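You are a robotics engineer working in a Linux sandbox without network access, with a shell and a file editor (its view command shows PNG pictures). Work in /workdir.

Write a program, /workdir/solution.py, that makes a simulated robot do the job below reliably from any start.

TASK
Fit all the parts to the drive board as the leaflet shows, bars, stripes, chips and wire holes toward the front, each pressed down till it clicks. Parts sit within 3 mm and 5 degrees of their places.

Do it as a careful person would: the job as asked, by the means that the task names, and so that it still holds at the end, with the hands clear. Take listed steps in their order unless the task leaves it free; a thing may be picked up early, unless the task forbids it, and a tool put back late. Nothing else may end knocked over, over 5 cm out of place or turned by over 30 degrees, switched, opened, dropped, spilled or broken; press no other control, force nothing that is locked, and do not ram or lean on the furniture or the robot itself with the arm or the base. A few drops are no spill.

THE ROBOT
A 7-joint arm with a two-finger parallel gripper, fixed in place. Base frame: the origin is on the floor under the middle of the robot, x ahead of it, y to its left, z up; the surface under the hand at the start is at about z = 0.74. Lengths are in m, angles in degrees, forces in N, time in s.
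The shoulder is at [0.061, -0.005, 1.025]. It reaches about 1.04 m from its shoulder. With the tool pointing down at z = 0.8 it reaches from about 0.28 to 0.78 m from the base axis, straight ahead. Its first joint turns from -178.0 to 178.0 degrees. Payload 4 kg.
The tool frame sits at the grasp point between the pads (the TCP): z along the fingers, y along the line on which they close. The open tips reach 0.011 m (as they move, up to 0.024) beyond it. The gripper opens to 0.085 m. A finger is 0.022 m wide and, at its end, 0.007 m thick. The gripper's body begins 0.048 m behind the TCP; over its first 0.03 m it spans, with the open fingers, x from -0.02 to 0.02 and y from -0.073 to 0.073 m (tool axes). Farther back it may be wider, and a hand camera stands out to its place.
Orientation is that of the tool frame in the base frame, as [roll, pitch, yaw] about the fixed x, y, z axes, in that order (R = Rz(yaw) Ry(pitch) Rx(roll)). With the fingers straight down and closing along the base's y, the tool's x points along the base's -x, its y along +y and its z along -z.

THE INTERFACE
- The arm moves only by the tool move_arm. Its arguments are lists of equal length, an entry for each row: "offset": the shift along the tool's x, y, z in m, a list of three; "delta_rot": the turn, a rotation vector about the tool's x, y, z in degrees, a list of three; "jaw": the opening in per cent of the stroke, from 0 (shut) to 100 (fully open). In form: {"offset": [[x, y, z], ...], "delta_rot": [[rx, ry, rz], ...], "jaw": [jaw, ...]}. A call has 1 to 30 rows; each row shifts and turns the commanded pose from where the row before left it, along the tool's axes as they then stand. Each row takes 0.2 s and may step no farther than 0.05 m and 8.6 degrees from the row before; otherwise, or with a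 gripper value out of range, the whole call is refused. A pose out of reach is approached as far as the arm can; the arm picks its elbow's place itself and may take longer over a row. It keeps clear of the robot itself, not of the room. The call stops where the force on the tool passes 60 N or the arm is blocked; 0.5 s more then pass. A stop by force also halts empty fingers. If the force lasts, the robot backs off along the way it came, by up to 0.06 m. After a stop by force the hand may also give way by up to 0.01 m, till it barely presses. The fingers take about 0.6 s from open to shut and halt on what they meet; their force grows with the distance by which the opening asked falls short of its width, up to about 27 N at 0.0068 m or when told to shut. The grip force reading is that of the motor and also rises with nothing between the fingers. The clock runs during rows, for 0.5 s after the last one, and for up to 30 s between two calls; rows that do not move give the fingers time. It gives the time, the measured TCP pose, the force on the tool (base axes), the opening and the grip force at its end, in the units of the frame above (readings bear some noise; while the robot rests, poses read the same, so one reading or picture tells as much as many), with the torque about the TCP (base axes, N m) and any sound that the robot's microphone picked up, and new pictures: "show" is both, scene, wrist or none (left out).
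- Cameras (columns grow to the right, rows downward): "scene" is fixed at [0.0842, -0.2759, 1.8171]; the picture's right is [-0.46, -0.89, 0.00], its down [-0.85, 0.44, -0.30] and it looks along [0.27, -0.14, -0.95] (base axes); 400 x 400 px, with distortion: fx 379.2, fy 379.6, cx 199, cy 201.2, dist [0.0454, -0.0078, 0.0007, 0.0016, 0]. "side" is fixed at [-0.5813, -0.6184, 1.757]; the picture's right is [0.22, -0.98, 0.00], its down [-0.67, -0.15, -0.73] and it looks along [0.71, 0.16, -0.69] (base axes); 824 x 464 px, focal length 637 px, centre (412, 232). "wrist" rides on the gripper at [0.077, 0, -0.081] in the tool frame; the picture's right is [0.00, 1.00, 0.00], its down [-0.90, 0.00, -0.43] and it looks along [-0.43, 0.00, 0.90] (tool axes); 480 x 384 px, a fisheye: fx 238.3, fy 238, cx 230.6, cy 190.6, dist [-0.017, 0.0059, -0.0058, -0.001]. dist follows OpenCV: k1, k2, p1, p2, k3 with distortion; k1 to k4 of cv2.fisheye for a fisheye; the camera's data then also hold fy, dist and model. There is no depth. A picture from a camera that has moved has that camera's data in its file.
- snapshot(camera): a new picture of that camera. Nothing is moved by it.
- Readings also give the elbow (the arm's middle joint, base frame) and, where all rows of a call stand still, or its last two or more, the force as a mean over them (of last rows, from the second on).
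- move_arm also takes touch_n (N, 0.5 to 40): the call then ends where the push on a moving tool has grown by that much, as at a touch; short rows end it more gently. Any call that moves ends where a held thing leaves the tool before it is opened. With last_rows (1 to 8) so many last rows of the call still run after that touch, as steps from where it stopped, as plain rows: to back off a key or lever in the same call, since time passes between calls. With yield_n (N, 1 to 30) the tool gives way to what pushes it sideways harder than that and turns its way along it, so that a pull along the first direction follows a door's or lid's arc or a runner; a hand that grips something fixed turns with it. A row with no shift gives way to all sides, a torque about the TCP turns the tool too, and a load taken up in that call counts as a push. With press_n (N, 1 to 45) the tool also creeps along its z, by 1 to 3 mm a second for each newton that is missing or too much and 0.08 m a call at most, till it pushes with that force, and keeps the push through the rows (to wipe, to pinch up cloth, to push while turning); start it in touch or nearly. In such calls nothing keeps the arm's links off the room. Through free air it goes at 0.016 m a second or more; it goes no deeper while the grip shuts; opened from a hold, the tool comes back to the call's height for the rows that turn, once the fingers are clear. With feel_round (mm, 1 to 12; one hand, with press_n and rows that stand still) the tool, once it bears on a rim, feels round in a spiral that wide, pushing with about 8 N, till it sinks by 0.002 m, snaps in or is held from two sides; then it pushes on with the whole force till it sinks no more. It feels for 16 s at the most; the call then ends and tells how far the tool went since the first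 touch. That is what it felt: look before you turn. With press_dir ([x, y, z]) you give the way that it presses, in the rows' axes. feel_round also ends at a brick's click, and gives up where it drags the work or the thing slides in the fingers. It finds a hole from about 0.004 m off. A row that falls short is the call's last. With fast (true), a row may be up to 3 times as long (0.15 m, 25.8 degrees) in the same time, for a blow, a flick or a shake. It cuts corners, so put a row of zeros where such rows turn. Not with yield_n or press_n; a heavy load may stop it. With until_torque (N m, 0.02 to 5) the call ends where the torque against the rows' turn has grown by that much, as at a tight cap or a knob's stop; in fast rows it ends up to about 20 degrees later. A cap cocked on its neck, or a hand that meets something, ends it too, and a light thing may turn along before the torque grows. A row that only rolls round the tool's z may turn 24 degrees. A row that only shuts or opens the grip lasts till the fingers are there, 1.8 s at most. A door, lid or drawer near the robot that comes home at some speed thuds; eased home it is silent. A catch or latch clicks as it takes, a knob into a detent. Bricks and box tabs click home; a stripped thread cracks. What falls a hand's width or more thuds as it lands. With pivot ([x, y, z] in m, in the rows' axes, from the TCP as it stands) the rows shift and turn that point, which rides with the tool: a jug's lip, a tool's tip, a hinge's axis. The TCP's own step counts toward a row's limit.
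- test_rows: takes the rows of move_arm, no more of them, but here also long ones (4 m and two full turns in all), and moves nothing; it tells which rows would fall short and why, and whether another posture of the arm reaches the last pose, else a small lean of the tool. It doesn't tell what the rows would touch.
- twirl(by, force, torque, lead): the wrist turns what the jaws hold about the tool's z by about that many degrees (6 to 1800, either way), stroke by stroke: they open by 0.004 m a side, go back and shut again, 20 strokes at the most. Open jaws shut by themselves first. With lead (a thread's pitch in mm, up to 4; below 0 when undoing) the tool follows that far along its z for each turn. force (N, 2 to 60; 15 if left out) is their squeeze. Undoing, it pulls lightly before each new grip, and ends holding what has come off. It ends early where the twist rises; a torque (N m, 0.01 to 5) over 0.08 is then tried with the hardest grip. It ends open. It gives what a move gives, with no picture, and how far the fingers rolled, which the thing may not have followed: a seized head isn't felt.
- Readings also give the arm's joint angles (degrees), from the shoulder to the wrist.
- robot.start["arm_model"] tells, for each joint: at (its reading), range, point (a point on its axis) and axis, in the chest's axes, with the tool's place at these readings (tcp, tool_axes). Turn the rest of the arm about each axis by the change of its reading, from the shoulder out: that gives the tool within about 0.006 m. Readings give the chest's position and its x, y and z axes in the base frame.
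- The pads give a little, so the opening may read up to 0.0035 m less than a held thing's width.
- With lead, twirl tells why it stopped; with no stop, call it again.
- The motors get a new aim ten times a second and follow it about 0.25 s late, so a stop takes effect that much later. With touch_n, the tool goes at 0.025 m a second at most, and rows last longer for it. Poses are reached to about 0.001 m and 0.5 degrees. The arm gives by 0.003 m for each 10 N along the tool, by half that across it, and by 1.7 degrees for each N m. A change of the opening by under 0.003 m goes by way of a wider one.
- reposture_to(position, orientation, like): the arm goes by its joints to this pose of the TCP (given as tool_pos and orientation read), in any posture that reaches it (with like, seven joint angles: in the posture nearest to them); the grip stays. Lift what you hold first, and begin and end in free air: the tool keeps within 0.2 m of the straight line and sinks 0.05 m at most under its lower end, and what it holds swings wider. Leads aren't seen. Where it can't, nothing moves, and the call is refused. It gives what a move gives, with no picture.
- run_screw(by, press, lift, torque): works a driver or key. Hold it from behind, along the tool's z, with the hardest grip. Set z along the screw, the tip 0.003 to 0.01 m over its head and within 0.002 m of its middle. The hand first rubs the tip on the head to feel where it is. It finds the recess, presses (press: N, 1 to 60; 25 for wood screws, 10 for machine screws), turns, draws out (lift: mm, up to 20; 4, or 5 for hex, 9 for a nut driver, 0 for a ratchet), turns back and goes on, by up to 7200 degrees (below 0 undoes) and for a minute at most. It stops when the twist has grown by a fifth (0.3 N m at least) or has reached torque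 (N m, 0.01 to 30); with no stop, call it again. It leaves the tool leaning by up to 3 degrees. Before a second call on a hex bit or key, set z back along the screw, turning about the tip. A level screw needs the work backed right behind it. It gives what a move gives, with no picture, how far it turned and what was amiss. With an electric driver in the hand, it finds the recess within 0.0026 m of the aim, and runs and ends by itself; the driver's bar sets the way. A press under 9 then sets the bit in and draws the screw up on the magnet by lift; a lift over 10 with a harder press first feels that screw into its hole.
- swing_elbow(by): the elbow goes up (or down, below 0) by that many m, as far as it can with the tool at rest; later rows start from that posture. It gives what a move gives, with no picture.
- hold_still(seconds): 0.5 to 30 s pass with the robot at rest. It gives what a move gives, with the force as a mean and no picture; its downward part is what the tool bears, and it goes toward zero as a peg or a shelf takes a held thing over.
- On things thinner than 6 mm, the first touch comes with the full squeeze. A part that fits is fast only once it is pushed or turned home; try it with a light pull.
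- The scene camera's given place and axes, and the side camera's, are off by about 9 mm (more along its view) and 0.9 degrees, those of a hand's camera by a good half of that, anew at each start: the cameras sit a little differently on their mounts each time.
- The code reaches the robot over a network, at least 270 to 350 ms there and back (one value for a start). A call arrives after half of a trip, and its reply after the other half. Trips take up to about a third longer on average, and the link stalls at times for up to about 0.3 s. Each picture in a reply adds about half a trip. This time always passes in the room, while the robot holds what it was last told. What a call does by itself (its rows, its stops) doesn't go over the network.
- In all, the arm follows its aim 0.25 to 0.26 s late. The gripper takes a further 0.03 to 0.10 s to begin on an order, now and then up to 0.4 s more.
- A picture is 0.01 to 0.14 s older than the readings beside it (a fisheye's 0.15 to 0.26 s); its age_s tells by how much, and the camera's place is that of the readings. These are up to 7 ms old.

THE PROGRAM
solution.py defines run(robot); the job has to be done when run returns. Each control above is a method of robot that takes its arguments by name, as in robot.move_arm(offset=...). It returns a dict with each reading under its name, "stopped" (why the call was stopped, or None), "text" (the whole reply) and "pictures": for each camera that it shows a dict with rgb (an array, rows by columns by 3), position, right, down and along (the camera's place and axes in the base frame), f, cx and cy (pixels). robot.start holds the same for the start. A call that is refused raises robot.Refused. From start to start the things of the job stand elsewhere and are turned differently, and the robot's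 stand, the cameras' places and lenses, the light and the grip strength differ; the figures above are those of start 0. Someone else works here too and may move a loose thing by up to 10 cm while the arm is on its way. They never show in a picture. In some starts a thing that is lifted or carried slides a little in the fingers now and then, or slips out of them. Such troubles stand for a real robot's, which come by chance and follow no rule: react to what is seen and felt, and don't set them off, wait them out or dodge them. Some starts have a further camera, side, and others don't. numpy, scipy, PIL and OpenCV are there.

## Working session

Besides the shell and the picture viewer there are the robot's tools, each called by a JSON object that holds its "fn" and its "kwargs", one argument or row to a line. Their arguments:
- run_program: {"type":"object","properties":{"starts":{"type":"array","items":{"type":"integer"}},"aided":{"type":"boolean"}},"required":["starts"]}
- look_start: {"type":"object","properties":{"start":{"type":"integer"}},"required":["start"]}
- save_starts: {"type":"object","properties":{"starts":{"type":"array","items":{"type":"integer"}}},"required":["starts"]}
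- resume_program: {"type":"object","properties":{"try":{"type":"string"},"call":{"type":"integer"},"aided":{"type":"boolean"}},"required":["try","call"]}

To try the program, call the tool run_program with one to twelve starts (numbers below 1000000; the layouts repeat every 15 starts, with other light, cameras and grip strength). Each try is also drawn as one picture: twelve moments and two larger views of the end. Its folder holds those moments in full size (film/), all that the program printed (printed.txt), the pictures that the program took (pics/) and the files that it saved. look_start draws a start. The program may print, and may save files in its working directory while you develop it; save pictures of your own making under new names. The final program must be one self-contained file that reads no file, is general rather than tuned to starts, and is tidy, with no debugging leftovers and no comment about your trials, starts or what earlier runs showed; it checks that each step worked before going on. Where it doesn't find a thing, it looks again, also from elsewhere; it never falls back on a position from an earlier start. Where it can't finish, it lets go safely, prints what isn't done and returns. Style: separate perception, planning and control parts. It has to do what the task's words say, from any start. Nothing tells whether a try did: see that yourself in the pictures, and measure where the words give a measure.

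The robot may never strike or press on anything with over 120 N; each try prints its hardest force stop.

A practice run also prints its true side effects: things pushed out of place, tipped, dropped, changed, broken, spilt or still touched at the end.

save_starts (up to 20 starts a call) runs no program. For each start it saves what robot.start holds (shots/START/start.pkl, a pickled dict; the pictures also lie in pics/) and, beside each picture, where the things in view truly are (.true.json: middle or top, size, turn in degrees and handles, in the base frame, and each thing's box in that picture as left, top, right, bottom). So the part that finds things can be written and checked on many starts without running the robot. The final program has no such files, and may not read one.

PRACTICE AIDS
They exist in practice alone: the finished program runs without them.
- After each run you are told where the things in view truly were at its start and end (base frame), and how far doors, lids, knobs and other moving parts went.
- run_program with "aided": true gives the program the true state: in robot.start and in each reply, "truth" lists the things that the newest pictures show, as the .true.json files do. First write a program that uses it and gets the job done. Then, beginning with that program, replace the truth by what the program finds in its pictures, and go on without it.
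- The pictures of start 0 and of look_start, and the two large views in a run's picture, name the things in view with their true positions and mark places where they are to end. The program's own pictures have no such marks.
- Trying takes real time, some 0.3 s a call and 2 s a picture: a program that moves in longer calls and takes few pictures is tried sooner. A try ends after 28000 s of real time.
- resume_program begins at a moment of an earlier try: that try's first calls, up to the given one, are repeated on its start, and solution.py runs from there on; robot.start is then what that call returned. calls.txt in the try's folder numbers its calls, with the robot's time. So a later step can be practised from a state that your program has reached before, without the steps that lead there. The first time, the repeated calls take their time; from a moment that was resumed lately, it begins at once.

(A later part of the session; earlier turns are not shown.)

```bash
cd /workdir; cat dev/src/85_job.py
```

```text
# =============================================================================
# Control: the job
# =============================================================================

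CLOSE, WIDE = 0.14, 0.27
TRIES_PER_PART = 14
HEAVIEST = 4.0
SURVEYS = [(WIDE, [(0.4, -0.17), (0.2, -0.19), (0, -0.19), (-0.2, -0.19), (-0.4, -0.17),
                   (-0.38, 0.08), (-0.19, 0.09), (0, 0.09), (0.19, 0.09), (0.38, 0.08)]),
           (0.22, [(0.48, 0.17), (0.28, 0.2), (0.1, 0.02), (-0.1, 0.02), (-0.28, 0.2), (-0.48, 0.13), (-0.48, -0.08),
                   (-0.29, -0.05), (-0.3, -0.27), (0, -0.27), (0.3, -0.27), (0.29, -0.05), (0.48, -0.08)])]


class Setback(Exception):
    """A step did not work out; the job looks again and goes on from what it then sees."""


class DeadEnd(Exception):
    """The job can't be finished."""


@dataclass
class Load:
    """The part in the hand, with its pose in the tool's frame and its width between the pads."""
    part: Sighting
    grip: np.ndarray
    width: float


class Job:
    def __init__(self, robot):
        self.robot, self.arm = robot, Arm(robot)
        self.kinematics = self.arm.kinematics
        self.camera = inverse(self.arm.pose) @ View(robot.start["pictures"]["wrist"]).given
        self.mount, self.gain = np.eye(4), np.ones(3)
        self.scene = Scene(locate_board(View(robot.start["pictures"]["scene"]), (0.45, 0), 0.6)[0])
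        self.load, self.failed_grasps = None, []

    # Moving and looking

    def follow(self, goal, onward=None):
        """Goes to the goal over everything known; False if the arm's posture lets it not get there, or not onward."""
        points = np.vstack(hand_points(round(self.arm.opening, 3)))
        if self.load:
            points = np.vstack([points, carry(self.load.grip, self.load.part.kind.shape.corners)])
        for path in routes(self.kinematics, self.arm.aim, self.arm.joints, goal, self.scene.terrain(), points):
            if self.arm.can_follow(path + [goal if onward is None else onward]):
                arrived = self.arm.move(*path[:-1]) and self.arm.move(goal, step=0.02)
                self.check_load()
                if self.arm.stopped:
                    raise Setback(f"the arm was stopped on its way ({self.arm.stopped})")
                return arrived
        return False

    def rise(self):
        """Brings the hand high over the bench, by whichever way the joints allow."""
        arm = self.arm
        if self.follow(self.kinematics.aloft(arm.aim)):
            return
        for by in (0.1 * Z, -0.05 * arm.aim[:3, 2], (self.kinematics.aloft(arm.aim) - arm.aim)[:3, 3], 0.1 * Z):
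            if arm.pose[2, 3] < BENCH + 0.2:
                trace('rise', by / MM, arm.joints)  # DEV
                arm.shift(by, 0.02, touch_n=6)
        self.check_load()
        if arm.pose[2, 3] < BENCH + 0.15:
            raise Setback("the arm can't rise")

    def unwind(self, goal):
        """Brings the arm, high over the bench, into the best posture for the goal."""
        kinematics, arm = self.kinematics, self.arm
        trace('unwind', arm.joints, getattr(arm, 'tested', '')[:160])  # DEV
        self.rise()
        best = kinematics.posture(goal, arm.joints)
        for pose in kinematics.turning_poses(goal, arm.aim):
            swung = arm.swing(pose, kinematics.posture(pose, best))
            self.check_load()
            if swung:
                break

    def travel(self, goal, onward=None):
        arm = self.arm
        if abs(arm.joints[2]) > 65:
            arm.raise_elbow()
        if (self.kinematics.twisted(arm.joints) and not self.load) or not self.follow(goal, onward):
            self.unwind(goal)
            if not self.follow(goal, onward):
                raise Setback("the arm finds no way to its goal")

    def check_load(self):
        if self.load and self.arm.opening < 0.5 * self.load.width:
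            load, self.load = self.load, None
            load.part.pose = self.arm.pose @ load.grip
            trace('lost', self.arm.stopped, self.arm.pose[:3, 3], self.arm.opening / MM)  # DEV
            self.search(load.part)
            raise Setback(f"the {load.part.kind.name} slipped out of the fingers")

    def look(self):
        view = self.arm.look()
        view.pose, view.gain = view.given @ self.mount, self.gain
        balance(view, self.scene.board, self.scene.things())
        keep(view)  # DEV
        return view

    def look_at(self, point, distance, earlier=(), part=None):
        """A list with a picture of a point from a new side, which is empty if the camera can't get there."""
        things = self.scene.things(without=[part])
        for pose in viewpoints(self.kinematics, self.camera, point, distance, things, self.scene.terrain(),
                               self.arm.aim, earlier)[:3]:
            try:
                self.travel(pose)
            except Setback as setback:
                trace('no view', setback)  # DEV
                continue
            if self.arm.jaw < STROKE:
                self.arm.set_jaw(STROKE)
            return [self.look()]
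        return []

    def sweep(self, distance, places):
        return [view for x, y in places for view in self.look_at(carry(self.scene.board, (x, y, 0.02)), distance)]

    # Finding things

    def find_board(self):
        """Measures the board and the hand camera's mount from near by."""
        views = []
        for half in (0.08, 0.25, 0.4):
            for view in self.look_at(self.scene.board[:3, 3] + 0.03 * Z, 0.3, views):
                views.append(view)
                self.scene = Scene(locate_board(view, self.scene.board[:3, 3], half)[0])
            for side, x in ((135, 0.07), (45, -0.07), (-45, 0.07), (-135, -0.07)):
                point = carry(self.scene.board, (x, 0, 0.03))
                for pose in steep_viewpoints(self.kinematics, self.camera, point, side)[:1]:
                    with contextlib.suppress(Setback):
                        self.travel(pose)
                        views.append(self.look())
            board, mount, share = calibrate(views, self.scene.board, np.eye(4))
            trace('board', board[:3, 3] / MM, heading(board[:3, 0]), mount[:3, 3] / MM, rotvec(mount[:3, :3]), share)  # DEV
            if share > 0.6:
                self.scene, self.mount, self.camera = Scene(board), mount, self.camera @ mount
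                return views
        raise DeadEnd("the board is not to be found")

    def survey(self):
        views = self.find_board() + self.sweep(*SURVEYS[0])
        self.scene.map_furniture(views)
        self.gain = np.median([view.gain for view in views], 0)
        self.update_parts(views)
        if self.scene.unseen():
            self.update_parts(views + self.sweep(*SURVEYS[1]))

    def update_parts(self, views):
        """Forgets the parts that the views show to be gone, and adds those that were missing."""
        scene = self.scene
        for part in list(scene.loose):
            things = scene.things(without=[part])
            near = best_views(views, part.middle, things, 2)
            if near and not any(agreement(part.kind, part.pose, view, things).recognised for view in near):
                scene.loose.remove(part)
        missing = scene.unseen()
        if missing and views:
            scene.loose += find_parts(missing, views, scene.things(), scene.terrain())
        trace('parts', len(scene.loose), 'of', 19 - len(scene.fitted), 'sought', [k.name for k in missing][:4])  # DEV

    def look_round(self, point):
        """Brings the knowledge of the parts near a point up to date."""
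        views = []
        for _ in range(3):
            views += self.look_at(np.array([*point[:2], BENCH + 0.02]), 0.23, views)
        self.update_parts(views)

    def search(self, part):
        """Looks round the place where a part has gone missing."""
        if part in self.scene.loose:
            self.scene.loose.remove(part)
        self.look_round(part.middle)

    def candidates(self, kind):
        """The loose parts of a kind; the bench is searched, each time from nearer, if none is known."""
        for nearness, (distance, places) in itertools.product((1, 0.75), SURVEYS):
            if not self.scene.loose_of(kind):
                self.update_parts(self.sweep(nearness * distance, places))
        if not self.scene.loose_of(kind):
            raise DeadEnd(f"no {kind.name} is to be found")
        return self.scene.loose_of(kind)

    def refit(self, part, views):
        """Updates a part from close views, the newest last."""
        if not views:
            raise Setback(f"the camera can't get at the {part.kind.name}")
        sighting = track(part, views, self.scene.things(without=[part]), self.scene.terrain(without=[part]))
        trace('see', part.kind.name, len(views), describe(sighting, part, self.scene))  # DEV
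        if sighting.recognised:
            vars(part).update(vars(sighting))
        elif len(views) > 1 or sighting.colour < -0.2:
            self.search(part)
            raise Setback(f"the {part.kind.name} is not where it was")
        return sighting

    def inspect(self, part):
        """Close views of a part, till its pose is beyond doubt."""
        views = []
        for _ in range(5):
            views += self.look_at(part.middle, CLOSE, views, part)
            if self.refit(part, views).certain and len(views) > 1:
                break
        return views

    # Taking a part

    def reach_for(self, transfer, views):
        """Brings the open fingers round the part, after a last look from just above it."""
        arm, part = self.arm, transfer.part
        planned = part.pose @ transfer.grasp
        arm.set_jaw(transfer.width + 2 * transfer.pick_gap)
        self.failed_grasps.append(planned)
        self.travel(planned @ frame(None, -0.048 * Z), planned)
        views.append(self.look())
        seen = self.refit(part, views)
        tool = part.pose @ transfer.grasp
        distance, angle = apart(planned, tool)
        if distance > 3 * MM or angle > 6 or not seen.recognised:
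            self.failed_grasps.pop()
            raise Setback(f"the {part.kind.name} lies otherwise than it seemed")
        arm.steer(tool @ frame(None, -0.036 * Z), 0.006)
        for depth, step in ((0.02, 0.005), (0.008, 0.004), (0, 0.002)):
            if not arm.steer(tool @ frame(None, -depth * Z), step, touch_n=3):
                break
        trace('grasp', bool(arm.stopped), offset(arm.pose, tool, tool[:3, :3], np.zeros(3)), arm.force)  # DEV
        if apart(tool, arm.pose)[0] > 3.5 * MM:
            self.withdraw()
            self.look_round(part.middle)
            raise Setback(f"a finger touched something on the way to the {part.kind.name}")
        if arm.stopped:
            arm.shift(0.8 * MM * Z, 0.002)

    def grip(self, transfer, views):
        arm, part = self.arm, transfer.part
        self.reach_for(transfer, views)
        arm.set_jaw(0)
        trace('closed', round(arm.opening / MM, 1), transfer.width / MM, arm.force, arm.reply['gripper_force'])  # DEV
        if arm.opening < 0.5 * transfer.width or (not transfer.rough and abs(arm.opening - transfer.width) > 3.6 * MM):
            arm.set_jaw(max(arm.opening, transfer.width) + 2 * transfer.pick_gap)
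            self.withdraw()
            raise Setback(f"the fingers missed the {part.kind.name}")
        grip = inverse(arm.pose) @ part.pose
        grip[:3, :3] = aligning(grip[:3, :3] @ transfer.grasp[:3, 1], Y) @ grip[:3, :3]
        grip[:3, 3] = carry(inverse(arm.pose) @ part.pose, transfer.grasp[:3, 3]) * (1, 0, 1) - grip[:3, :3] @ transfer.grasp[:3, 3]
        self.scene.loose.remove(part)
        self.load = Load(part, grip, arm.opening if transfer.rough else transfer.width)

    def lift(self):
        """Raises the held part a little; False, with the part lowered again, if something hangs on it."""
        arm = self.arm
        arm.shift(0.008 * Z, 0.004)
        arm.rest(3)
        free = arm.force[2] > -HEAVIEST
        trace('lifted', round(arm.opening / MM, 1), arm.force, extra(arm.reply)[1:])  # DEV
        arm.shift((0.008 if free else -0.008) * Z, 0.004)
        arm.pops.clear()
        self.check_load()
        return free

    def work_loose(self, part):
        """Frees a part whose pins stick in a tray, by rocking it over one finger tip and then over the other."""
        arm, views = self.arm, self.inspect(part)
        if abs(part.pose[2, 2]) < 0.9:
            return
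        transfer = upright_grasp(part, self.kinematics)
        self.grip(transfer, views)
        upright, terrain, points = arm.aim, self.scene.terrain(), np.vstack(hand_points(round(transfer.width, 3))[1:])
        for angle in sorted((4, -4), key=lambda each: -terrain.lowest(rocked(upright, transfer.width, 7 * each)[None], points, 6)[0]):
            arm.press(8)
            for _ in range(7):
                arm.move(rocked(arm.aim, transfer.width, angle), step=0.003)
                arm.press(10)
            arm.relax()
            if self.lift():
                return
            arm.move(upright, step=0.003)
        self.let_go(transfer.pick_gap)

    def pick(self, transfer, views):
        self.grip(transfer, views)
        if not self.lift():
            self.let_go(transfer.pick_gap)
            self.work_loose(transfer.part)
            raise Setback(f"the {transfer.part.kind.name} was stuck")

    def withdraw(self):
        self.arm.shift(-0.03 * self.arm.aim[:3, 2], 0.01)

    def look_at_load(self):
        """Measures the part's place in the fingers anew, and returns the picture."""
        load, view = self.load, self.look()
        self.check_load()
        pose, share = locate_held(view, load.part.kind, view.tool @ load.grip, self.scene.things())
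        if share > 0.45:
            load.grip = inverse(view.tool) @ pose
        return view

    # Putting a part down

    def release(self, gap):
        """Opens the fingers; the part is then a loose one."""
        load, self.load = self.load, None
        self.arm.relax()
        load.part.pose = self.arm.pose @ load.grip
        self.scene.loose.append(load.part)
        self.arm.set_jaw(self.arm.opening + 2 * gap)

    def let_go(self, gap):
        self.release(gap)
        self.withdraw()

    def put_down(self, transfer):
        arm, load = self.arm, self.load
        tool = transfer.goal @ inverse(load.grip)
        self.travel(shifted(tool, 0.03 * Z), tool)
        if not transfer.rough:
            self.look_at_load()
        tool = transfer.goal @ inverse(load.grip)
        for height, step in ((0.016, 0.005), (0.004, 0.004), (-0.008, 0.0012)):
            if not arm.steer(shifted(tool, height * Z), step, touch_n=2):
                break
        trace('put', bool(arm.stopped), (arm.pose[:3, 3] - tool[:3, 3]) / MM, arm.force)  # DEV
        self.check_load()
        if arm.pose[2, 3] > tool[2, 3] + 0.012 and not transfer.rough:
            arm.shift(0.02 * Z, 0.006)
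            self.scene.avoid(transfer.goal[:3, 3])
            raise Setback(f"something lies where the {load.part.kind.name} was to be put down")
        self.let_go(transfer.drop_gap)
        self.failed_grasps.clear()

    def put_aside(self):
        """Empties the hand on a free spot."""
        load = self.load
        if load:
            load.part.pose = self.arm.pose @ load.grip
            self.put_down(way_down(self.scene, self.kinematics, load.part, load.grip, load.width))

    # Fitting a part

    def line_up(self, transfer, seat, twist):
        """Brings the pins just over their holes; returns the tool's pose with the part seated, and the gap to open by."""
        arm, load, kind = self.arm, self.load, seat.kind
        planned = transfer.goal @ inverse(load.grip)
        self.travel(shifted(planned, (kind.pin_length + 0.016) * Z), planned)
        view = self.look_at_load()
        things = [*self.scene.parts(), (kind.shape, view.tool @ load.grip)]
        board = fit_edges([view], BOARD, self.scene.board, (MM, MM, 0.2 * MM, 0.001, 0.001, 0.003), (3, 2, 1.5), things)[0]
        trace('board seen', offset(board, self.scene.board, np.eye(3), seat.pose[:3, 3]))  # DEV
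        tool = board @ inverse(self.scene.board) @ transfer.goal @ frame(turn(Z, twist)) @ inverse(load.grip)
        gap = transfer.drop_gap
        distance, angle = apart(transfer.goal @ transfer.grasp, tool)
        if distance > 4 * MM or angle > 6 + abs(twist):
            (cost,), (gap,) = room_costs(self.scene.terrain(), tool[None], load.width)
            if np.isinf(cost + self.kinematics.strains([tool])[0]):
                raise Setback(f"the {kind.name} has slid too far in the fingers")
        for height in (0.009, 0.003):
            if not arm.steer(shifted(tool, (kind.pin_length + height) * Z), 0.004, touch_n=4):
                break
        if arm.pose[2, 3] > tool[2, 3] + kind.pin_length + 0.006:
            arm.shift(0.015 * Z, 0.006)
            self.put_aside()
            self.look_round(tool[:3, 3])
            raise Setback(f"something is in the way of the {kind.name}")
        return tool, gap

    def insert(self, transfer, seat):
        """Sets the held part into its socket, presses it till it clicks and lets go."""
        arm, kind = self.arm, seat.kind
        for spiral, twist in ((3, 0), (5, 7), (6, -7)):
            tool, gap = self.line_up(transfer, seat, twist if kind is CAN else 0)
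            arm.clicked = False
            arm.steer(tool, 0.0015, touch_n=4)
            touch = arm.pose[2, 3]
            trace('down', bool(arm.stopped), offset(arm.pose, tool, np.eye(3), np.zeros(3)), arm.force, arm.clicked)  # DEV
            if not arm.clicked:
                arm.press(18, feel_round=spiral)
                trace('pressed', (arm.stopped or '')[15:50], (arm.pose[:3, 3] - tool[:3, 3]) / MM, arm.force, arm.clicked, extra(arm.reply)[1:])  # DEV
            self.check_load()
            sunk = arm.pose[2, 3] < max(tool[2, 3] + 0.5 * kind.pin_length, touch - 0.6 * kind.pin_length)
            sunk = sunk and np.hypot(*(arm.pose - tool)[:2, 3]) < (spiral + 2) * MM
            if sunk and not arm.clicked:
                arm.press_till_click(22)
            if sunk or arm.clicked:
                self.release(gap)
                arm.shift(0.03 * Z, 0.006)
                trace('left', arm.force, arm.clicked)  # DEV
                if not arm.clicked:
                    arm.pops.clear()
                    raise Setback(f"the {kind.name} has not clicked")
                return
            arm.relax()
            arm.shift((touch + 0.006 - arm.pose[2, 3]) * Z, 0.006)
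        raise Setback(f"the {kind.name} does not go into its socket")

    def press_home(self, part, seat):
        """Presses with the shut fingers on a part that stands in its socket; False if it doesn't click."""
        arm = self.arm
        top = carry(self.scene.board @ seat.pose, (0, 0, seat.kind.height))
        tool = pressing_pose(self.scene, self.kinematics, top)
        arm.set_jaw(0)
        self.travel(shifted(tool, (seat.kind.pin_length + 0.012) * Z), tool)
        arm.clicked = False
        arm.steer(shifted(tool, (seat.kind.pin_length + 0.003) * Z), 0.004, touch_n=4)
        arm.steer(shifted(tool, -0.003 * Z), 0.002, touch_n=4)
        arm.press_till_click(22)
        trace('home', (arm.pose[:3, 3] - tool[:3, 3]) / MM, arm.force, arm.clicked)  # DEV
        arm.relax()
        arm.shift(0.025 * Z, 0.006)
        return arm.clicked

    def confirm(self, part, seat):
        """Counts a part that has clicked as fitted, unless pictures show beyond doubt that it sits wrongly."""
        scene = self.scene
        part.pose = min(seat_poses(scene, seat), key=lambda pose: apart(pose, part.pose)[1])
        views = [self.look()]
        for _ in range(3):
            seen = fit_part(part.kind, views, part.middle, scene.things(without=[part]), scene.terrain(without=[part]), part.pose)
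            trace('confirm', describe(seen, part, scene))  # DEV
            if not seen.certain or stands_in(scene, seat, seen.pose):
                scene.loose.remove(part)
                scene.fitted.append(seat)
                return
            views += self.look_at(part.middle, CLOSE, views, part)
        part.pose = seen.pose
        raise Setback(f"the {part.kind.name} sits wrongly")

    def heed_pops(self):
        """Takes the fitted part that was nearest to each pop for a loose one again."""
        scene = self.scene
        while self.arm.pops:
            place = self.arm.pops.pop()
            for seat in sorted(scene.fitted, key=lambda each: np.linalg.norm(carry(scene.board, each.pose[:3, 3]) - place))[:1]:
                trace('popped', seat.kind.name)  # DEV
                scene.fitted.remove(seat)
                scene.loose.append(Sighting(seat.kind, scene.board @ seat.pose, 0, 0, 0))

    # The job as a whole

    def planner(self, part, seat):
        return Planner(self.scene, self.kinematics, part, seat, self.failed_grasps)

    def choose(self, seat):
        """The loose part that stands in the seat's socket, or else the easiest one to bring there."""
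        parts = self.candidates(seat.kind)
        parts = [part for part in parts if seat_error(self.scene, seat, part.pose)[0] < 0.01] or parts
        return parts[0] if len(parts) == 1 else min(parts, key=lambda part: self.planner(part, seat).best().cost)

    def advance(self, seat):
        """One step toward filling a seat: a press on a part that stands in it, or a move of one part."""
        self.put_aside()
        part = self.choose(seat)
        views = self.inspect(part)
        if stands_in(self.scene, seat, part.pose):
            if self.press_home(part, seat):
                return self.confirm(part, seat)
            views = self.inspect(part)
        transfer = self.planner(part, seat).best()
        if np.isinf(transfer.cost):
            other = obstacle(self.scene, self.kinematics, part, seat)
            if other is None:
                self.search(part)
                raise Setback(f"there is no way to take the {part.kind.name}")
            views = self.inspect(other)
            transfer = self.planner(other, seat).aside()
            if np.isinf(transfer.cost):
                raise Setback(f"the {other.kind.name} can't be moved out of the way")
        trace('plan', describe_transfer(transfer))  # DEV
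        self.pick(transfer, views)
        if transfer.final:
            self.insert(transfer, seat)
            self.confirm(part, seat)
        else:
            self.put_down(transfer)

    def fit(self, seat):
        """Brings a part into its seat, with as many moves and new tries as that takes, up to a limit."""
        self.failed_grasps.clear()
        for _ in range(TRIES_PER_PART):
            try:
                self.advance(seat)
            except Setback as setback:
                print(f"Setback: {setback}.")
            if seat in self.scene.fitted:
                return
        raise DeadEnd(f"the {seat.kind.name} could not be fitted")

    def assemble(self):
        """Fills the seats in the leaflet's order, and again those whose part has come out."""
        for _ in range(2 * len(LEAFLET_ORDER)):
            for seat in self.scene.empty_seats()[:1]:
                self.fit(seat)
                self.heed_pops()

    def finish(self):
        """Empties the hand and takes it clear."""
        for _ in range(3):
            with contextlib.suppress(Setback):
                self.put_aside()
                self.rise()
                return


def run(robot):
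    job = Job(robot)
    try:
        job.survey()
        job.assemble()
    except DeadEnd as reason:
        print(f"Stopped: {reason}.")
    finally:
        job.finish()
    missing = [seat.kind.name for seat in job.scene.empty_seats()]
    print(f"Not fitted: {', '.join(missing)}." if missing else "All parts are fitted.")
```

```bash
cd /workdir; cat dev/src/00_head.py dev/src/10_geometry.py dev/src/20_catalogue.py
```

```text
"""Fits the nineteen parts of the drive board in the order of its leaflet.

The file has five sections: geometry, the catalogue of things, perception,
planning and control. Poses are 4 x 4 matrices in the base frame, lengths are
in metres (in the catalogue in millimetres) and angles are in degrees.
"""
import contextlib
import dataclasses
import functools
import itertools
import re
from dataclasses import dataclass, field

import cv2
import numpy as np
from scipy import ndimage
from scipy.spatial import ConvexHull
from scipy.spatial.transform import Rotation

cv2.setNumThreads(1)


# =============================================================================
# Geometry
# =============================================================================

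MM = 0.001
X, Y, Z = np.eye(3)


def unit(v):
    v = np.asarray(v, float)
    return v / (np.linalg.norm(v, axis=-1, keepdims=True) + 1e-12)


def turn(axis, degrees):
    return Rotation.from_rotvec(unit(axis) * np.radians(degrees)).as_matrix()


def turns(axis, degrees):
    """The rotations about one axis by an array of angles."""
    cross = np.cross(np.eye(3), axis)
    angles = np.radians(degrees)[..., None, None]
    return np.eye(3) + np.sin(angles) * cross + (1 - np.cos(angles)) * (cross @ cross)


def rotvec(matrix):
    return Rotation.from_matrix(matrix).as_rotvec(degrees=True)


def frame(rotation=None, origin=(0, 0, 0)):
    pose = np.eye(4)
    if rotation is not None:
        pose[:3, :3] = rotation
    pose[:3, 3] = origin
    return pose


def inverse(pose):
    return frame(pose[:3, :3].T, -pose[:3, 3] @ pose[:3, :3])


def carry(pose, points):
    """The points, given in the pose's own axes, in the outer frame."""
    return np.asarray(points) @ pose[:3, :3].T + pose[:3, 3]


def shifted(pose, by):
    return frame(pose[:3, :3], pose[:3, 3] + by)


def nudged(pose, twist, about):
    """The pose moved by a twist (shift, rotation vector in radians) about a point."""
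    rotation = Rotation.from_rotvec(twist[3:]).as_matrix()
    return frame(rotation @ pose[:3, :3], about + rotation @ (pose[:3, 3] - about) + twist[:3])


def between(start, end, share):
    rotation = Rotation.from_rotvec(share * rotvec(start[:3, :3].T @ end[:3, :3]), degrees=True)
    return frame(start[:3, :3] @ rotation.as_matrix(), start[:3, 3] + share * (end[:3, 3] - start[:3, 3]))


def apart(a, b):
    """The distance and the angle between two poses."""
    return np.linalg.norm(a[:3, 3] - b[:3, 3]), np.linalg.norm(rotvec(a[:3, :3].T @ b[:3, :3]))


def heading(v):
    return np.degrees(np.arctan2(v[1], v[0]))


def angle_between(a, b):
    return np.degrees(np.arccos(np.clip(unit(a) @ unit(b), -1, 1)))


def aligning(a, b):
    """The least rotation that brings one direction onto another."""
    axis = np.cross(a, b)
    return turn(axis if np.linalg.norm(axis) > 1e-6 else np.cross(a, (0.6, 0.48, 0.64)), angle_between(a, b))


def sphere_points(count):
    index = np.arange(count) + 0.5
    z = 1 - 2 * index / count
    around = np.pi * (1 + 5 ** 0.5) * index
    return np.stack([np.sqrt(1 - z * z) * np.cos(around), np.sqrt(1 - z * z) * np.sin(around), z], 1)


class Solid:
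    """A convex prism of one material.

    A mark is a solid of which only one face counts. A black or white mark is told by
    its contrast with what is round it rather than by its colour.
    """

    def __init__(self, outline, low, high, material, axis=2, smooth=False, mark=None):
        self.material, self.smooth, self.mark = material, smooth, mark
        self.contrast = 0 if mark is None else {"black": 1, "white": -1, "crest": -1}.get(material, 0)
        count = len(outline)
        rings = [np.roll(np.c_[outline, np.full(count, level)], axis + 1, 1) * MM for level in (low, high)]
        self.corners = np.vstack(rings)
        self.centre = self.corners.mean(0)
        self.radius = np.linalg.norm(self.corners - self.centre, axis=1).max()
        ring = np.arange(count)
        after = (ring + 1) % count
        self.faces = [[i, j, j + count, i + count] for i, j in zip(ring, after)]
        self.faces += [list(ring[::-1]), list(ring + count)]
        first = np.array([self.corners[face[:3]] for face in self.faces])
        self.normals = unit(np.cross(first[:, 1] - first[:, 0], first[:, 2] - first[:, 1]) / MM ** 2)
        self.offsets = np.sum(self.normals * first[:, 0], 1)
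        self.edges = [(i, j, i, count, False) for i, j in zip(ring, after)]
        self.edges += [(i + count, j + count, i, count + 1, False) for i, j in zip(ring, after)]
        self.edges += [(j, j + count, i, j, smooth or self.normals[i] @ self.normals[j] > 0.93) for i, j in zip(ring, after)]

    def depth_inside(self, points):
        return -(points @ self.normals.T - self.offsets).max(-1)

    def entry(self, origins, directions, shrink=0.0):
        """How far each ray runs till it enters (infinity for a miss), and by which face."""
        slope = directions @ self.normals.T
        room = self.offsets - shrink - origins @ self.normals.T
        reach = room / np.where(np.abs(slope) < 1e-9, 1e-9, slope)
        inward = np.where(slope <= -1e-9, reach, -np.inf)
        near = inward.max(-1)
        far = np.where(slope <= -1e-9, np.inf, reach).min(-1)
        return np.where((near < far) & (far > 0), near, np.inf), inward.argmax(-1)


def span(size):
    return (-size / 2, size / 2) if np.isscalar(size) else size


def box(x, y, z, material, at=(0, 0), mark=None):
    """A box from ranges (low, high), or from sizes about the middle."""
    (x0, x1), (y0, y1) = np.add(span(x), at[0]), np.add(span(y), at[1])
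    return Solid([(x0, y0), (x1, y0), (x1, y1), (x0, y1)], *span(z), material, mark=mark)


def rod(radius, along, material, at=(0, 0), axis=2, sides=24, mark=None):
    around = (np.arange(sides) + 0.5) * 2 * np.pi / sides
    outline = radius * np.stack([np.cos(around), np.sin(around)], 1) + at
    return Solid(outline, *span(along), material, axis, smooth=True, mark=mark)


class Shape:
    """A rigid thing made of solids, with points along its edges and on its faces."""

    def __init__(self, solids, spacing=1.5):
        self.solids = solids
        self.bodies = [solid for solid in solids if solid.mark is None]
        self.corners = np.vstack([solid.corners for solid in self.bodies])
        self.low, self.high = self.corners.min(0), self.corners.max(0)
        self.middle = (self.low + self.high) / 2
        self.radius = np.linalg.norm(self.corners - self.middle, axis=1).max()
        self.centres = np.array([solid.centre for solid in self.bodies])
        self.reaches = np.array([solid.radius for solid in self.bodies]) + MM
        self.materials = sorted({solid.material for solid in solids})
        self.spacing = spacing * MM
        self.contrasts = np.array([solid.contrast for solid in solids])
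        self.marks = np.array([np.zeros(3) if solid.mark is None else solid.mark for solid in solids])

    def blocks(self, points, toward, shrink=0.1 * MM, length=np.inf):
        """Whether the shape stands in the rays, so long, that start at the points."""
        points, toward = np.broadcast_arrays(points, toward)
        first = np.full(points.shape[:-1], np.inf)
        lines = self.centres - points[..., None, :]
        ahead = np.maximum(np.einsum("...sk,...k->...s", lines, toward), 0)
        near = np.einsum("...sk,...sk->...s", lines, lines) - ahead ** 2 < self.reaches ** 2
        for index in np.flatnonzero(near.reshape(-1, len(self.bodies)).any(0)):
            rays = near[..., index]
            first[rays] = np.minimum(first[rays], self.bodies[index].entry(points[rays], toward[rays], shrink)[0])
        return first < length

    def cast(self, origin, directions):
        """The distance to the first solid on each ray, that solid's index and its normal."""
        distance = np.full(len(directions), np.inf)
        index = np.full(len(directions), -1)
        normal = np.zeros((len(directions), 3))
        for number, solid in enumerate(self.solids):
            centre = solid.centre - origin
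            near = np.flatnonzero(centre @ centre - (directions @ centre) ** 2 < solid.radius ** 2)
            if not len(near):
                continue
            reach, face = solid.entry(origin, directions[near])
            first = (reach < distance[near]) & (reach > 0)
            near = near[first]
            distance[near], index[near], normal[near] = reach[first], number, solid.normals[face[first]]
        return distance, index, normal

    def edges(self):
        """Points on the edges: place, direction, the two faces' normals, smoothness, solid, and what they move with.

        The outline of a rod moves with its axis, however the rod turns about it.
        """
        rows = []
        for number, solid in enumerate(self.solids):
            for i, j, a, b, smooth in solid.edges:
                normals = solid.normals[[a, b]]
                if solid.mark is not None and (normals @ solid.mark).max() < 0.9:
                    continue
                start, line = solid.corners[i], solid.corners[j] - solid.corners[i]
                length = np.linalg.norm(line)
                if length < 1.2 * MM:
                    continue
                margin = 0 if solid.smooth and not smooth else min(0.7 * MM / length, 0.4)
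                count = max(1, round(length * (1 - 2 * margin) / self.spacing))
                for share in margin + (1 - 2 * margin) * (np.arange(count) + 0.5) / count:
                    point = start + share * line
                    anchor = solid.centre + (share - 0.5) * line if smooth else point
                    rows.append((point, line / length, *normals, smooth, number, anchor))
        return [np.array(column) for column in zip(*rows)]

    def surface(self, spacing):
        """Points on the outer faces: place, normal, area and index of the material."""
        rows, solids = [], [solid for solid in self.solids if not solid.contrast or solid.material == "crest"]
        for solid in solids:
            for face, normal in zip(solid.faces, solid.normals):
                if solid.mark is not None and normal @ solid.mark < 0.9:
                    continue
                points, area = face_points(solid.corners[face], spacing)
                free = np.ones(len(points), bool)
                for other in solids:
                    if other is not solid:
                        free &= other.depth_inside(points + normal * 0.02 * MM) < 0
                rows += [(point, normal, area, self.materials.index(solid.material)) for point in points[free]]
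        return [np.array(column) for column in zip(*rows)]


def face_points(corners, spacing):
    """Evenly spread points on a rectangle or a regular polygon, and the area of each."""
    if len(corners) == 4:
        u, v = corners[1] - corners[0], corners[3] - corners[0]
        counts = [max(1, round(np.linalg.norm(side) / spacing)) for side in (u, v)]
        a, b = np.meshgrid(*[(np.arange(count) + 0.5) / count for count in counts])
        points = corners[0] + a.reshape(-1, 1) * u + b.reshape(-1, 1) * v
        return points, np.linalg.norm(np.cross(u, v)) / len(points)
    centre = corners.mean(0)
    u = corners[0] - centre
    v = np.cross(unit(np.cross(u, corners[1] - centre)), u)
    area = np.pi * u @ u
    count = max(1, round(area / spacing ** 2))
    index = np.arange(count)
    radius, around = np.sqrt((index + 0.5 * (count > 1)) / count), index * 2.39996
    return centre + np.outer(radius * np.cos(around), u) + np.outer(radius * np.sin(around), v), area / count



# =============================================================================
# Catalogue: the parts, the board, the leaflet's order and the hand
# =============================================================================
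# A part's origin is the middle of its body's underside, its front is -y and
# its pins point along -z. The board's origin is on the bench under its middle.

BENCH = 0.74
RIB_PITCH = 6.56


def on_top(x, y, level, material, at=(0, 0)):
    return box(x, y, (level - 0.05, level + 0.05), material, at, mark=Z)


def on_front(x, level, z, material, at=0):
    return box(x, (level - 0.05, level + 0.05), z, material, (at, 0), mark=-Y)


@dataclass(eq=False)
class Kind:
    """A kind of part. Its first solid is its body, which looks alike in so many turns about z."""
    name: str
    solids: list
    symmetric: bool = False
    alike: int = 2
    spacing: float = 1.5
    lid: str = None

    def __post_init__(self):
        self.shape = Shape(self.solids, self.spacing)
        self.pin_length, self.height = -self.shape.low[2], self.shape.high[2]
        self.material = self.solids[0].material
        self.ribbed = self.material == "ribs"
        self.hub = self.shape.middle if self.ribbed else self.solids[0].centre

    def twins(self, pose):
        """The poses in which the body fills the same room, or its ribs fall on each other."""
        yaws = np.arange(0, 180 if self.symmetric else 360, 360 / self.alike)
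        rolls, shifts = ((0, 90, 180, 270), (0, -RIB_PITCH, RIB_PITCH)) if self.ribbed else ((0, 180), (0,))
        rotations = [turn(X, roll) @ turn(Z, yaw) for roll in rolls for yaw in yaws]
        return [pose @ frame(rotation, self.hub - rotation @ self.hub + shift * MM * X)
                for shift in shifts for rotation in rotations]

    def rests(self):
        """The ways in which it can rest on a level: the direction that is up, and the tilt that tips it."""
        hull = ConvexHull(self.shape.corners)
        rests = []
        for plane in np.unique(hull.equations.round(5), axis=0):
            foot = self.shape.corners[np.abs(self.shape.corners @ plane[:3] + plane[3]) < 0.05 * MM]
            outline = ((foot - self.hub) @ aligning(plane[:3], Z).T)[:, :2] / MM
            inside = cv2.pointPolygonTest(cv2.convexHull(np.float32(outline)), (0, 0), True) * MM
            if inside > 0:
                rests.append((-unit(plane[:3]), heading((-(self.hub @ plane[:3] + plane[3]), inside))))
        return rests


ALONG_X, ALONG_Y, ROUND = (4, 0.8), (0.8, 4), (1.6, 1.6)
FILM_PINS = [((x, 0), ROUND) for x in (-12, 12)]
FUSE_PINS = [((x, 0), (8, 1)) for x in (-8, 8)]
RELAY_PINS = [((-6, -5.5), ALONG_X), ((6, -5.5), ALONG_X), ((-6, 5.5), ALONG_X), ((6, 5.5), ALONG_Y)]
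INDUCTOR_PINS = [((x, y), ROUND) for x in (-11, 11) for y in (-6, 6)]
MODULE_PINS = [((x, y), ALONG_X if y < 0 else ALONG_Y) for x in (-12, 12) for y in (-6, 6)]
CAN_PINS = [((-5, 0), ALONG_Y), ((5, 0), ALONG_X)]
TRANSFORMER_PINS = [(at, ROUND) for at in ((-15, -12), (15, -12), (-9, 12), (9, 12))]


def pins(layout, length=7):
    return [box(*size, (-length, 0), "metal", at) for at, size in layout]


def fuse(colour):
    return Kind(f"{colour} fuse", [box(28.2, 8.2, (0, 22), colour), *pins(FUSE_PINS, 11)], symmetric=True)


def connector(ways):
    solids = [box(7.62 * ways + 1.8, 15, (0, 16), "green"), box(7.62 * ways - 3, 6.8, (-8, 0), "green")]
    for x in 7.62 * (np.arange(ways) - (ways - 1) / 2):
        solids += [on_front(4.5, -7.5, (4, 9.8), "black", x), on_top(3, 3, 16, "white", (x, 0))]
    return Kind(f"{ways}-way connector", solids)


def card(colour, material):
    solids = [box(40, 1.6, (3.5, 40), material), box(40, 7, (0, 3.5), "black"), box(36, 1.6, (-7, 0), "metal"),
              box((-14, 2), (-2.6, -0.8), (8.7, 24.5), "black"), box((5.6, 16.4), (-3.6, -0.8), (11.5, 16.5), "metal")]
    return Kind(f"{colour} card", solids)


def round_capacitor():
    stripe = Solid([(-5.3, -11.25), (-1.8, -12.3), (1.8, -12.3), (5.3, -11.25), (4, -8.9), (-4, -8.9)], 5, 40.2, "white")
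    score = np.array([(-7.2, -0.55), (7.2, -0.55), (7.2, 0.55), (-7.2, 0.55)])
    cross = [Solid(score @ turn(Z, angle)[:2, :2], 40.3, 40.4, "black", mark=Z) for angle in (45, 135)]
    solids = [rod(12.3, (0, 40.1), "brown"), rod(9.7, (40.1, 40.3), "metal", mark=Z), stripe, *cross, *pins(CAN_PINS)]
    return Kind("round capacitor", solids, alike=36, lid="metal")


def heat_sink():
    fins = RIB_PITCH * np.arange(-3, 4)
    solids = [box(1.7, 29, (4, 23), "ribs", (x, 0)) for x in fins[1:-1]]
    solids += [box(1.7, 29, (-5, 23), "mirror", (x, 0)) for x in fins[::6]]
    solids += [box(37.6, 1.6, (-5, 0), "mirror", (0, y)) for y in (-13.7, 13.7)]
    solids += [box(37.6, 29, (0, 4), "mirror"), on_top(37.6, 28, 4, "ribs")]
    for x in fins:
        solids += [on_top(1.7, 29, 23, "crest", (x, 0)), on_front(1.7, -14.5, (4, 23), "crest", x),
                   box(1.7, (14.45, 14.55), (4, 23), "crest", (x, 0), mark=Y)]
    return Kind("heat sink", solids, symmetric=True, spacing=2.5)


FILM = Kind("film capacitor", [box(32, 15, (0, 24), "yellow"), *pins(FILM_PINS)], symmetric=True)
RELAY = Kind("relay", [box(22, 22, (0, 24), "black"), on_top(19, 19, 24, "print"),
                       on_top(18, 3, 24.05, "white", (0, -7.6)), *pins(RELAY_PINS)], alike=4)
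INDUCTOR = Kind("ring inductor", [rod(14.2, 11, "copper", (17.3, 0), axis=1), box(32, 20, (0, 3), "black"),
                                  *pins(INDUCTOR_PINS)], symmetric=True)
MODULE = Kind("power module", [box(36, 24, (0, 18), "beige"), on_top(30, 3, 18, "black", (0, -8.5)),
                               *pins(MODULE_PINS)])
CAN = round_capacitor()
TRANSFORMER = Kind("transformer", [box(42.4, 36.6, (0, 23), "navy"), box(31, 25, (23, 31.2), "navy"),
                                   on_top(31, 25, 31.2, "label"), on_top(26, 3, 31.25, "black", (0, -8.6)),
                                   *pins(TRANSFORMER_PINS)])


@dataclass(eq=False)
class Seat:
    """Where the leaflet puts a part, with the size and colour of the socket under it."""
    kind: Kind
    at: tuple
    socket: tuple = None
    material: str = "white"
    holes: list = ()

    @property
    def pose(self):
        return frame(None, np.multiply(self.at, MM))

    def solids(self):
        if self.socket is None:
            return []
        place, top = self.at[:2], self.at[2]
        holes = [on_top(*np.add(size, 1), top, "black", np.add(place, at)) for at, size in self.holes]
        return [box(*self.socket, (26.4, top), self.material, place), *holes]


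LEAFLET_ORDER = [
    *[Seat(FILM, (x, 0, 33.8), (34.4, 17.4), "white", FILM_PINS) for x in (18, 62)],
    *[Seat(fuse(colour), (x, -54, 37.7), (33, 12.8), "black", FUSE_PINS)
      for colour, x in (("red", 18), ("blue", 60), ("orange", 102))],
    *[Seat(connector(ways), (x, -54, 34.7), (7.62 * ways + 3.4, 14.9), "green", [((0, 0), (7.62 * ways - 4.5, 6.6))])
      for ways, x in ((3, -110), (2, -72), (4, -30))],
    *[Seat(RELAY, (x, -4, 33.8), (24.4, 24.4), "white", RELAY_PINS) for x in (-108, -68, -28)],
    Seat(card("red", "maroon"), (108, 12, 33.8), (41.6, 8.9), "black"),
    Seat(card("purple", "purple"), (108, -19, 33.8), (41.6, 8.9), "black"),
    Seat(INDUCTOR, (-44, 52, 33.8), (34.4, 22.4), "white", INDUCTOR_PINS),
    Seat(MODULE, (102, 55, 33.8), (36.4, 24.4), "white", MODULE_PINS),
    Seat(heat_sink(), (102, 55, 51.8)),
    *[Seat(CAN, (x, 52, 33.8), (26.4, 26.4), "white", CAN_PINS) for x in (5, 48)],
    Seat(TRANSFORMER, (-102, 50, 33.8), (44.4, 38.4), "white", TRANSFORMER_PINS),
]

BOARD = Shape([box(304, 188, (0, 8.2), "metal"), box(267, 160, (8.2, 26.4), "laminate"),
               box((133.4, 150), 161, (8.2, 27), "metal"), box((-150, -133.4), 161, (8.2, 27), "metal"),
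               *[solid for seat in LEAFLET_ORDER for solid in seat.solids()]], spacing=2.5)

TRAY_TOP, POCKET_DEPTH = 18, 11
TRAY_POCKETS = {
    "left": [(-60, 62.3, 15.6, 5.4), (0, 62.3, 29.4, 17.4), (60, 62.3, 25.1, 15.1), (-60, 0, 27.4, 3.4),
             (0, 0, 39, 3.4), (60, 0, 17.4, 16.4), (-60, -62.1, 17.4, 16.4), (0, -62.1, 25.6, 3.2),
             (60, -62.1, 28.9, 8.4)],
    "right": [(50.2, 58.5, 33.4, 27.4), (-60, 18.3, 39, 3.4), (0, 18.3, 15.6, 5.4), (-60, -27.8, 25.6, 3.2),
              (0, -27.8, 17.4, 16.4), (60, -27.8, 27.4, 3.4), (-60, -74, 13.7, 8.4), (0, -74, 25.6, 3.2),
              (60, -74, 21.4, 8.4)],
}
TRAYS = {side: Shape([box(179.6, 195.6, (0, TRAY_TOP), "foam"),
                      *[on_top(x, y, TRAY_TOP, "black", at) for *at, x, y in pockets]], spacing=3)
         for side, pockets in TRAY_POCKETS.items()}

LEAFLET = Shape([Solid([(0, 0), (200, 0), (146, 262)], -212, 212, "clutter", axis=0)], spacing=6)
UNCHARTED = Shape([box(1300, 840, (0, 60), "clutter"),
                   Solid([(150, 0), (420, 0), (420, 330), (320, 330)], -650, 650, "clutter", axis=0)])


STROKE = 0.085
WRIST = Shape([Solid([(-85, 39), (-130, 39), (-130, 110), (-96, 100), (-78, 78)], -22, 22, "black", axis=1),
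               box((-70, 0), 90, (-190, -140), "white"), rod(48, (-360, -150), "white", sides=12)], spacing=20)


def finger_reach(opening):
    """How far the finger tips stand beyond the TCP."""
    return -0.033 + np.sqrt(0.0575 ** 2 - (opening / 2 - 0.0055) ** 2)


def link(start, end, thickness, width):
    """A bar of the hand between two points (y, z), as wide as given along x."""
    along = unit(np.subtract(end, start)) * thickness / 2
    side = np.array([-along[1], along[0]])
    start, end = start - along, end + along
    return Solid([start - side, end - side, end + side, start + side], *span(width), "black", axis=0)


@functools.lru_cache(256)
def hand_shape(opening):
    """The gripper in the tool frame; the two pads come first."""
    half, tip = opening / 2 / MM, finger_reach(opening) / MM
    joint = np.array([half + 7.7, tip - 44.5])
    elbow = joint + (18, -6.5)
    swing = np.arctan2(joint[0] - 13.2, joint[1] + 77.5) - np.arctan2(37, 44) + np.arctan2(31.5, -4.1)
    crank = (30.6, -83.5) + 31.8 * np.array([np.sin(swing), np.cos(swing)])
    solids = [box(22, sorted((side * half, side * (half + 7.5))), (tip - 38, tip), "black") for side in (-1, 1)]
    rib = np.array([(7, -40), (15, -40), (12, -10), (7, -7.5)]) + (half, tip)
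    root = np.array([13.2, -77.5])
    for mirror in ((-1, 1), (1, 1)):
        solids += [Solid((rib * mirror)[::mirror[0]], -7, 7, "black", axis=0),
                   link(joint * mirror, elbow * mirror, 12, 27),
                   link(root * mirror, joint * mirror, 12, 28),
                   link(root * mirror, (0.33 * root + 0.67 * joint) * mirror, 13, 39),
                   link(crank * mirror, elbow * mirror, 13, 27)]
    solids += [box(64, 85, (-100, -59), "black"), rod(39, (-150, -70), "black", sides=12)]
    return Shape(solids)
```

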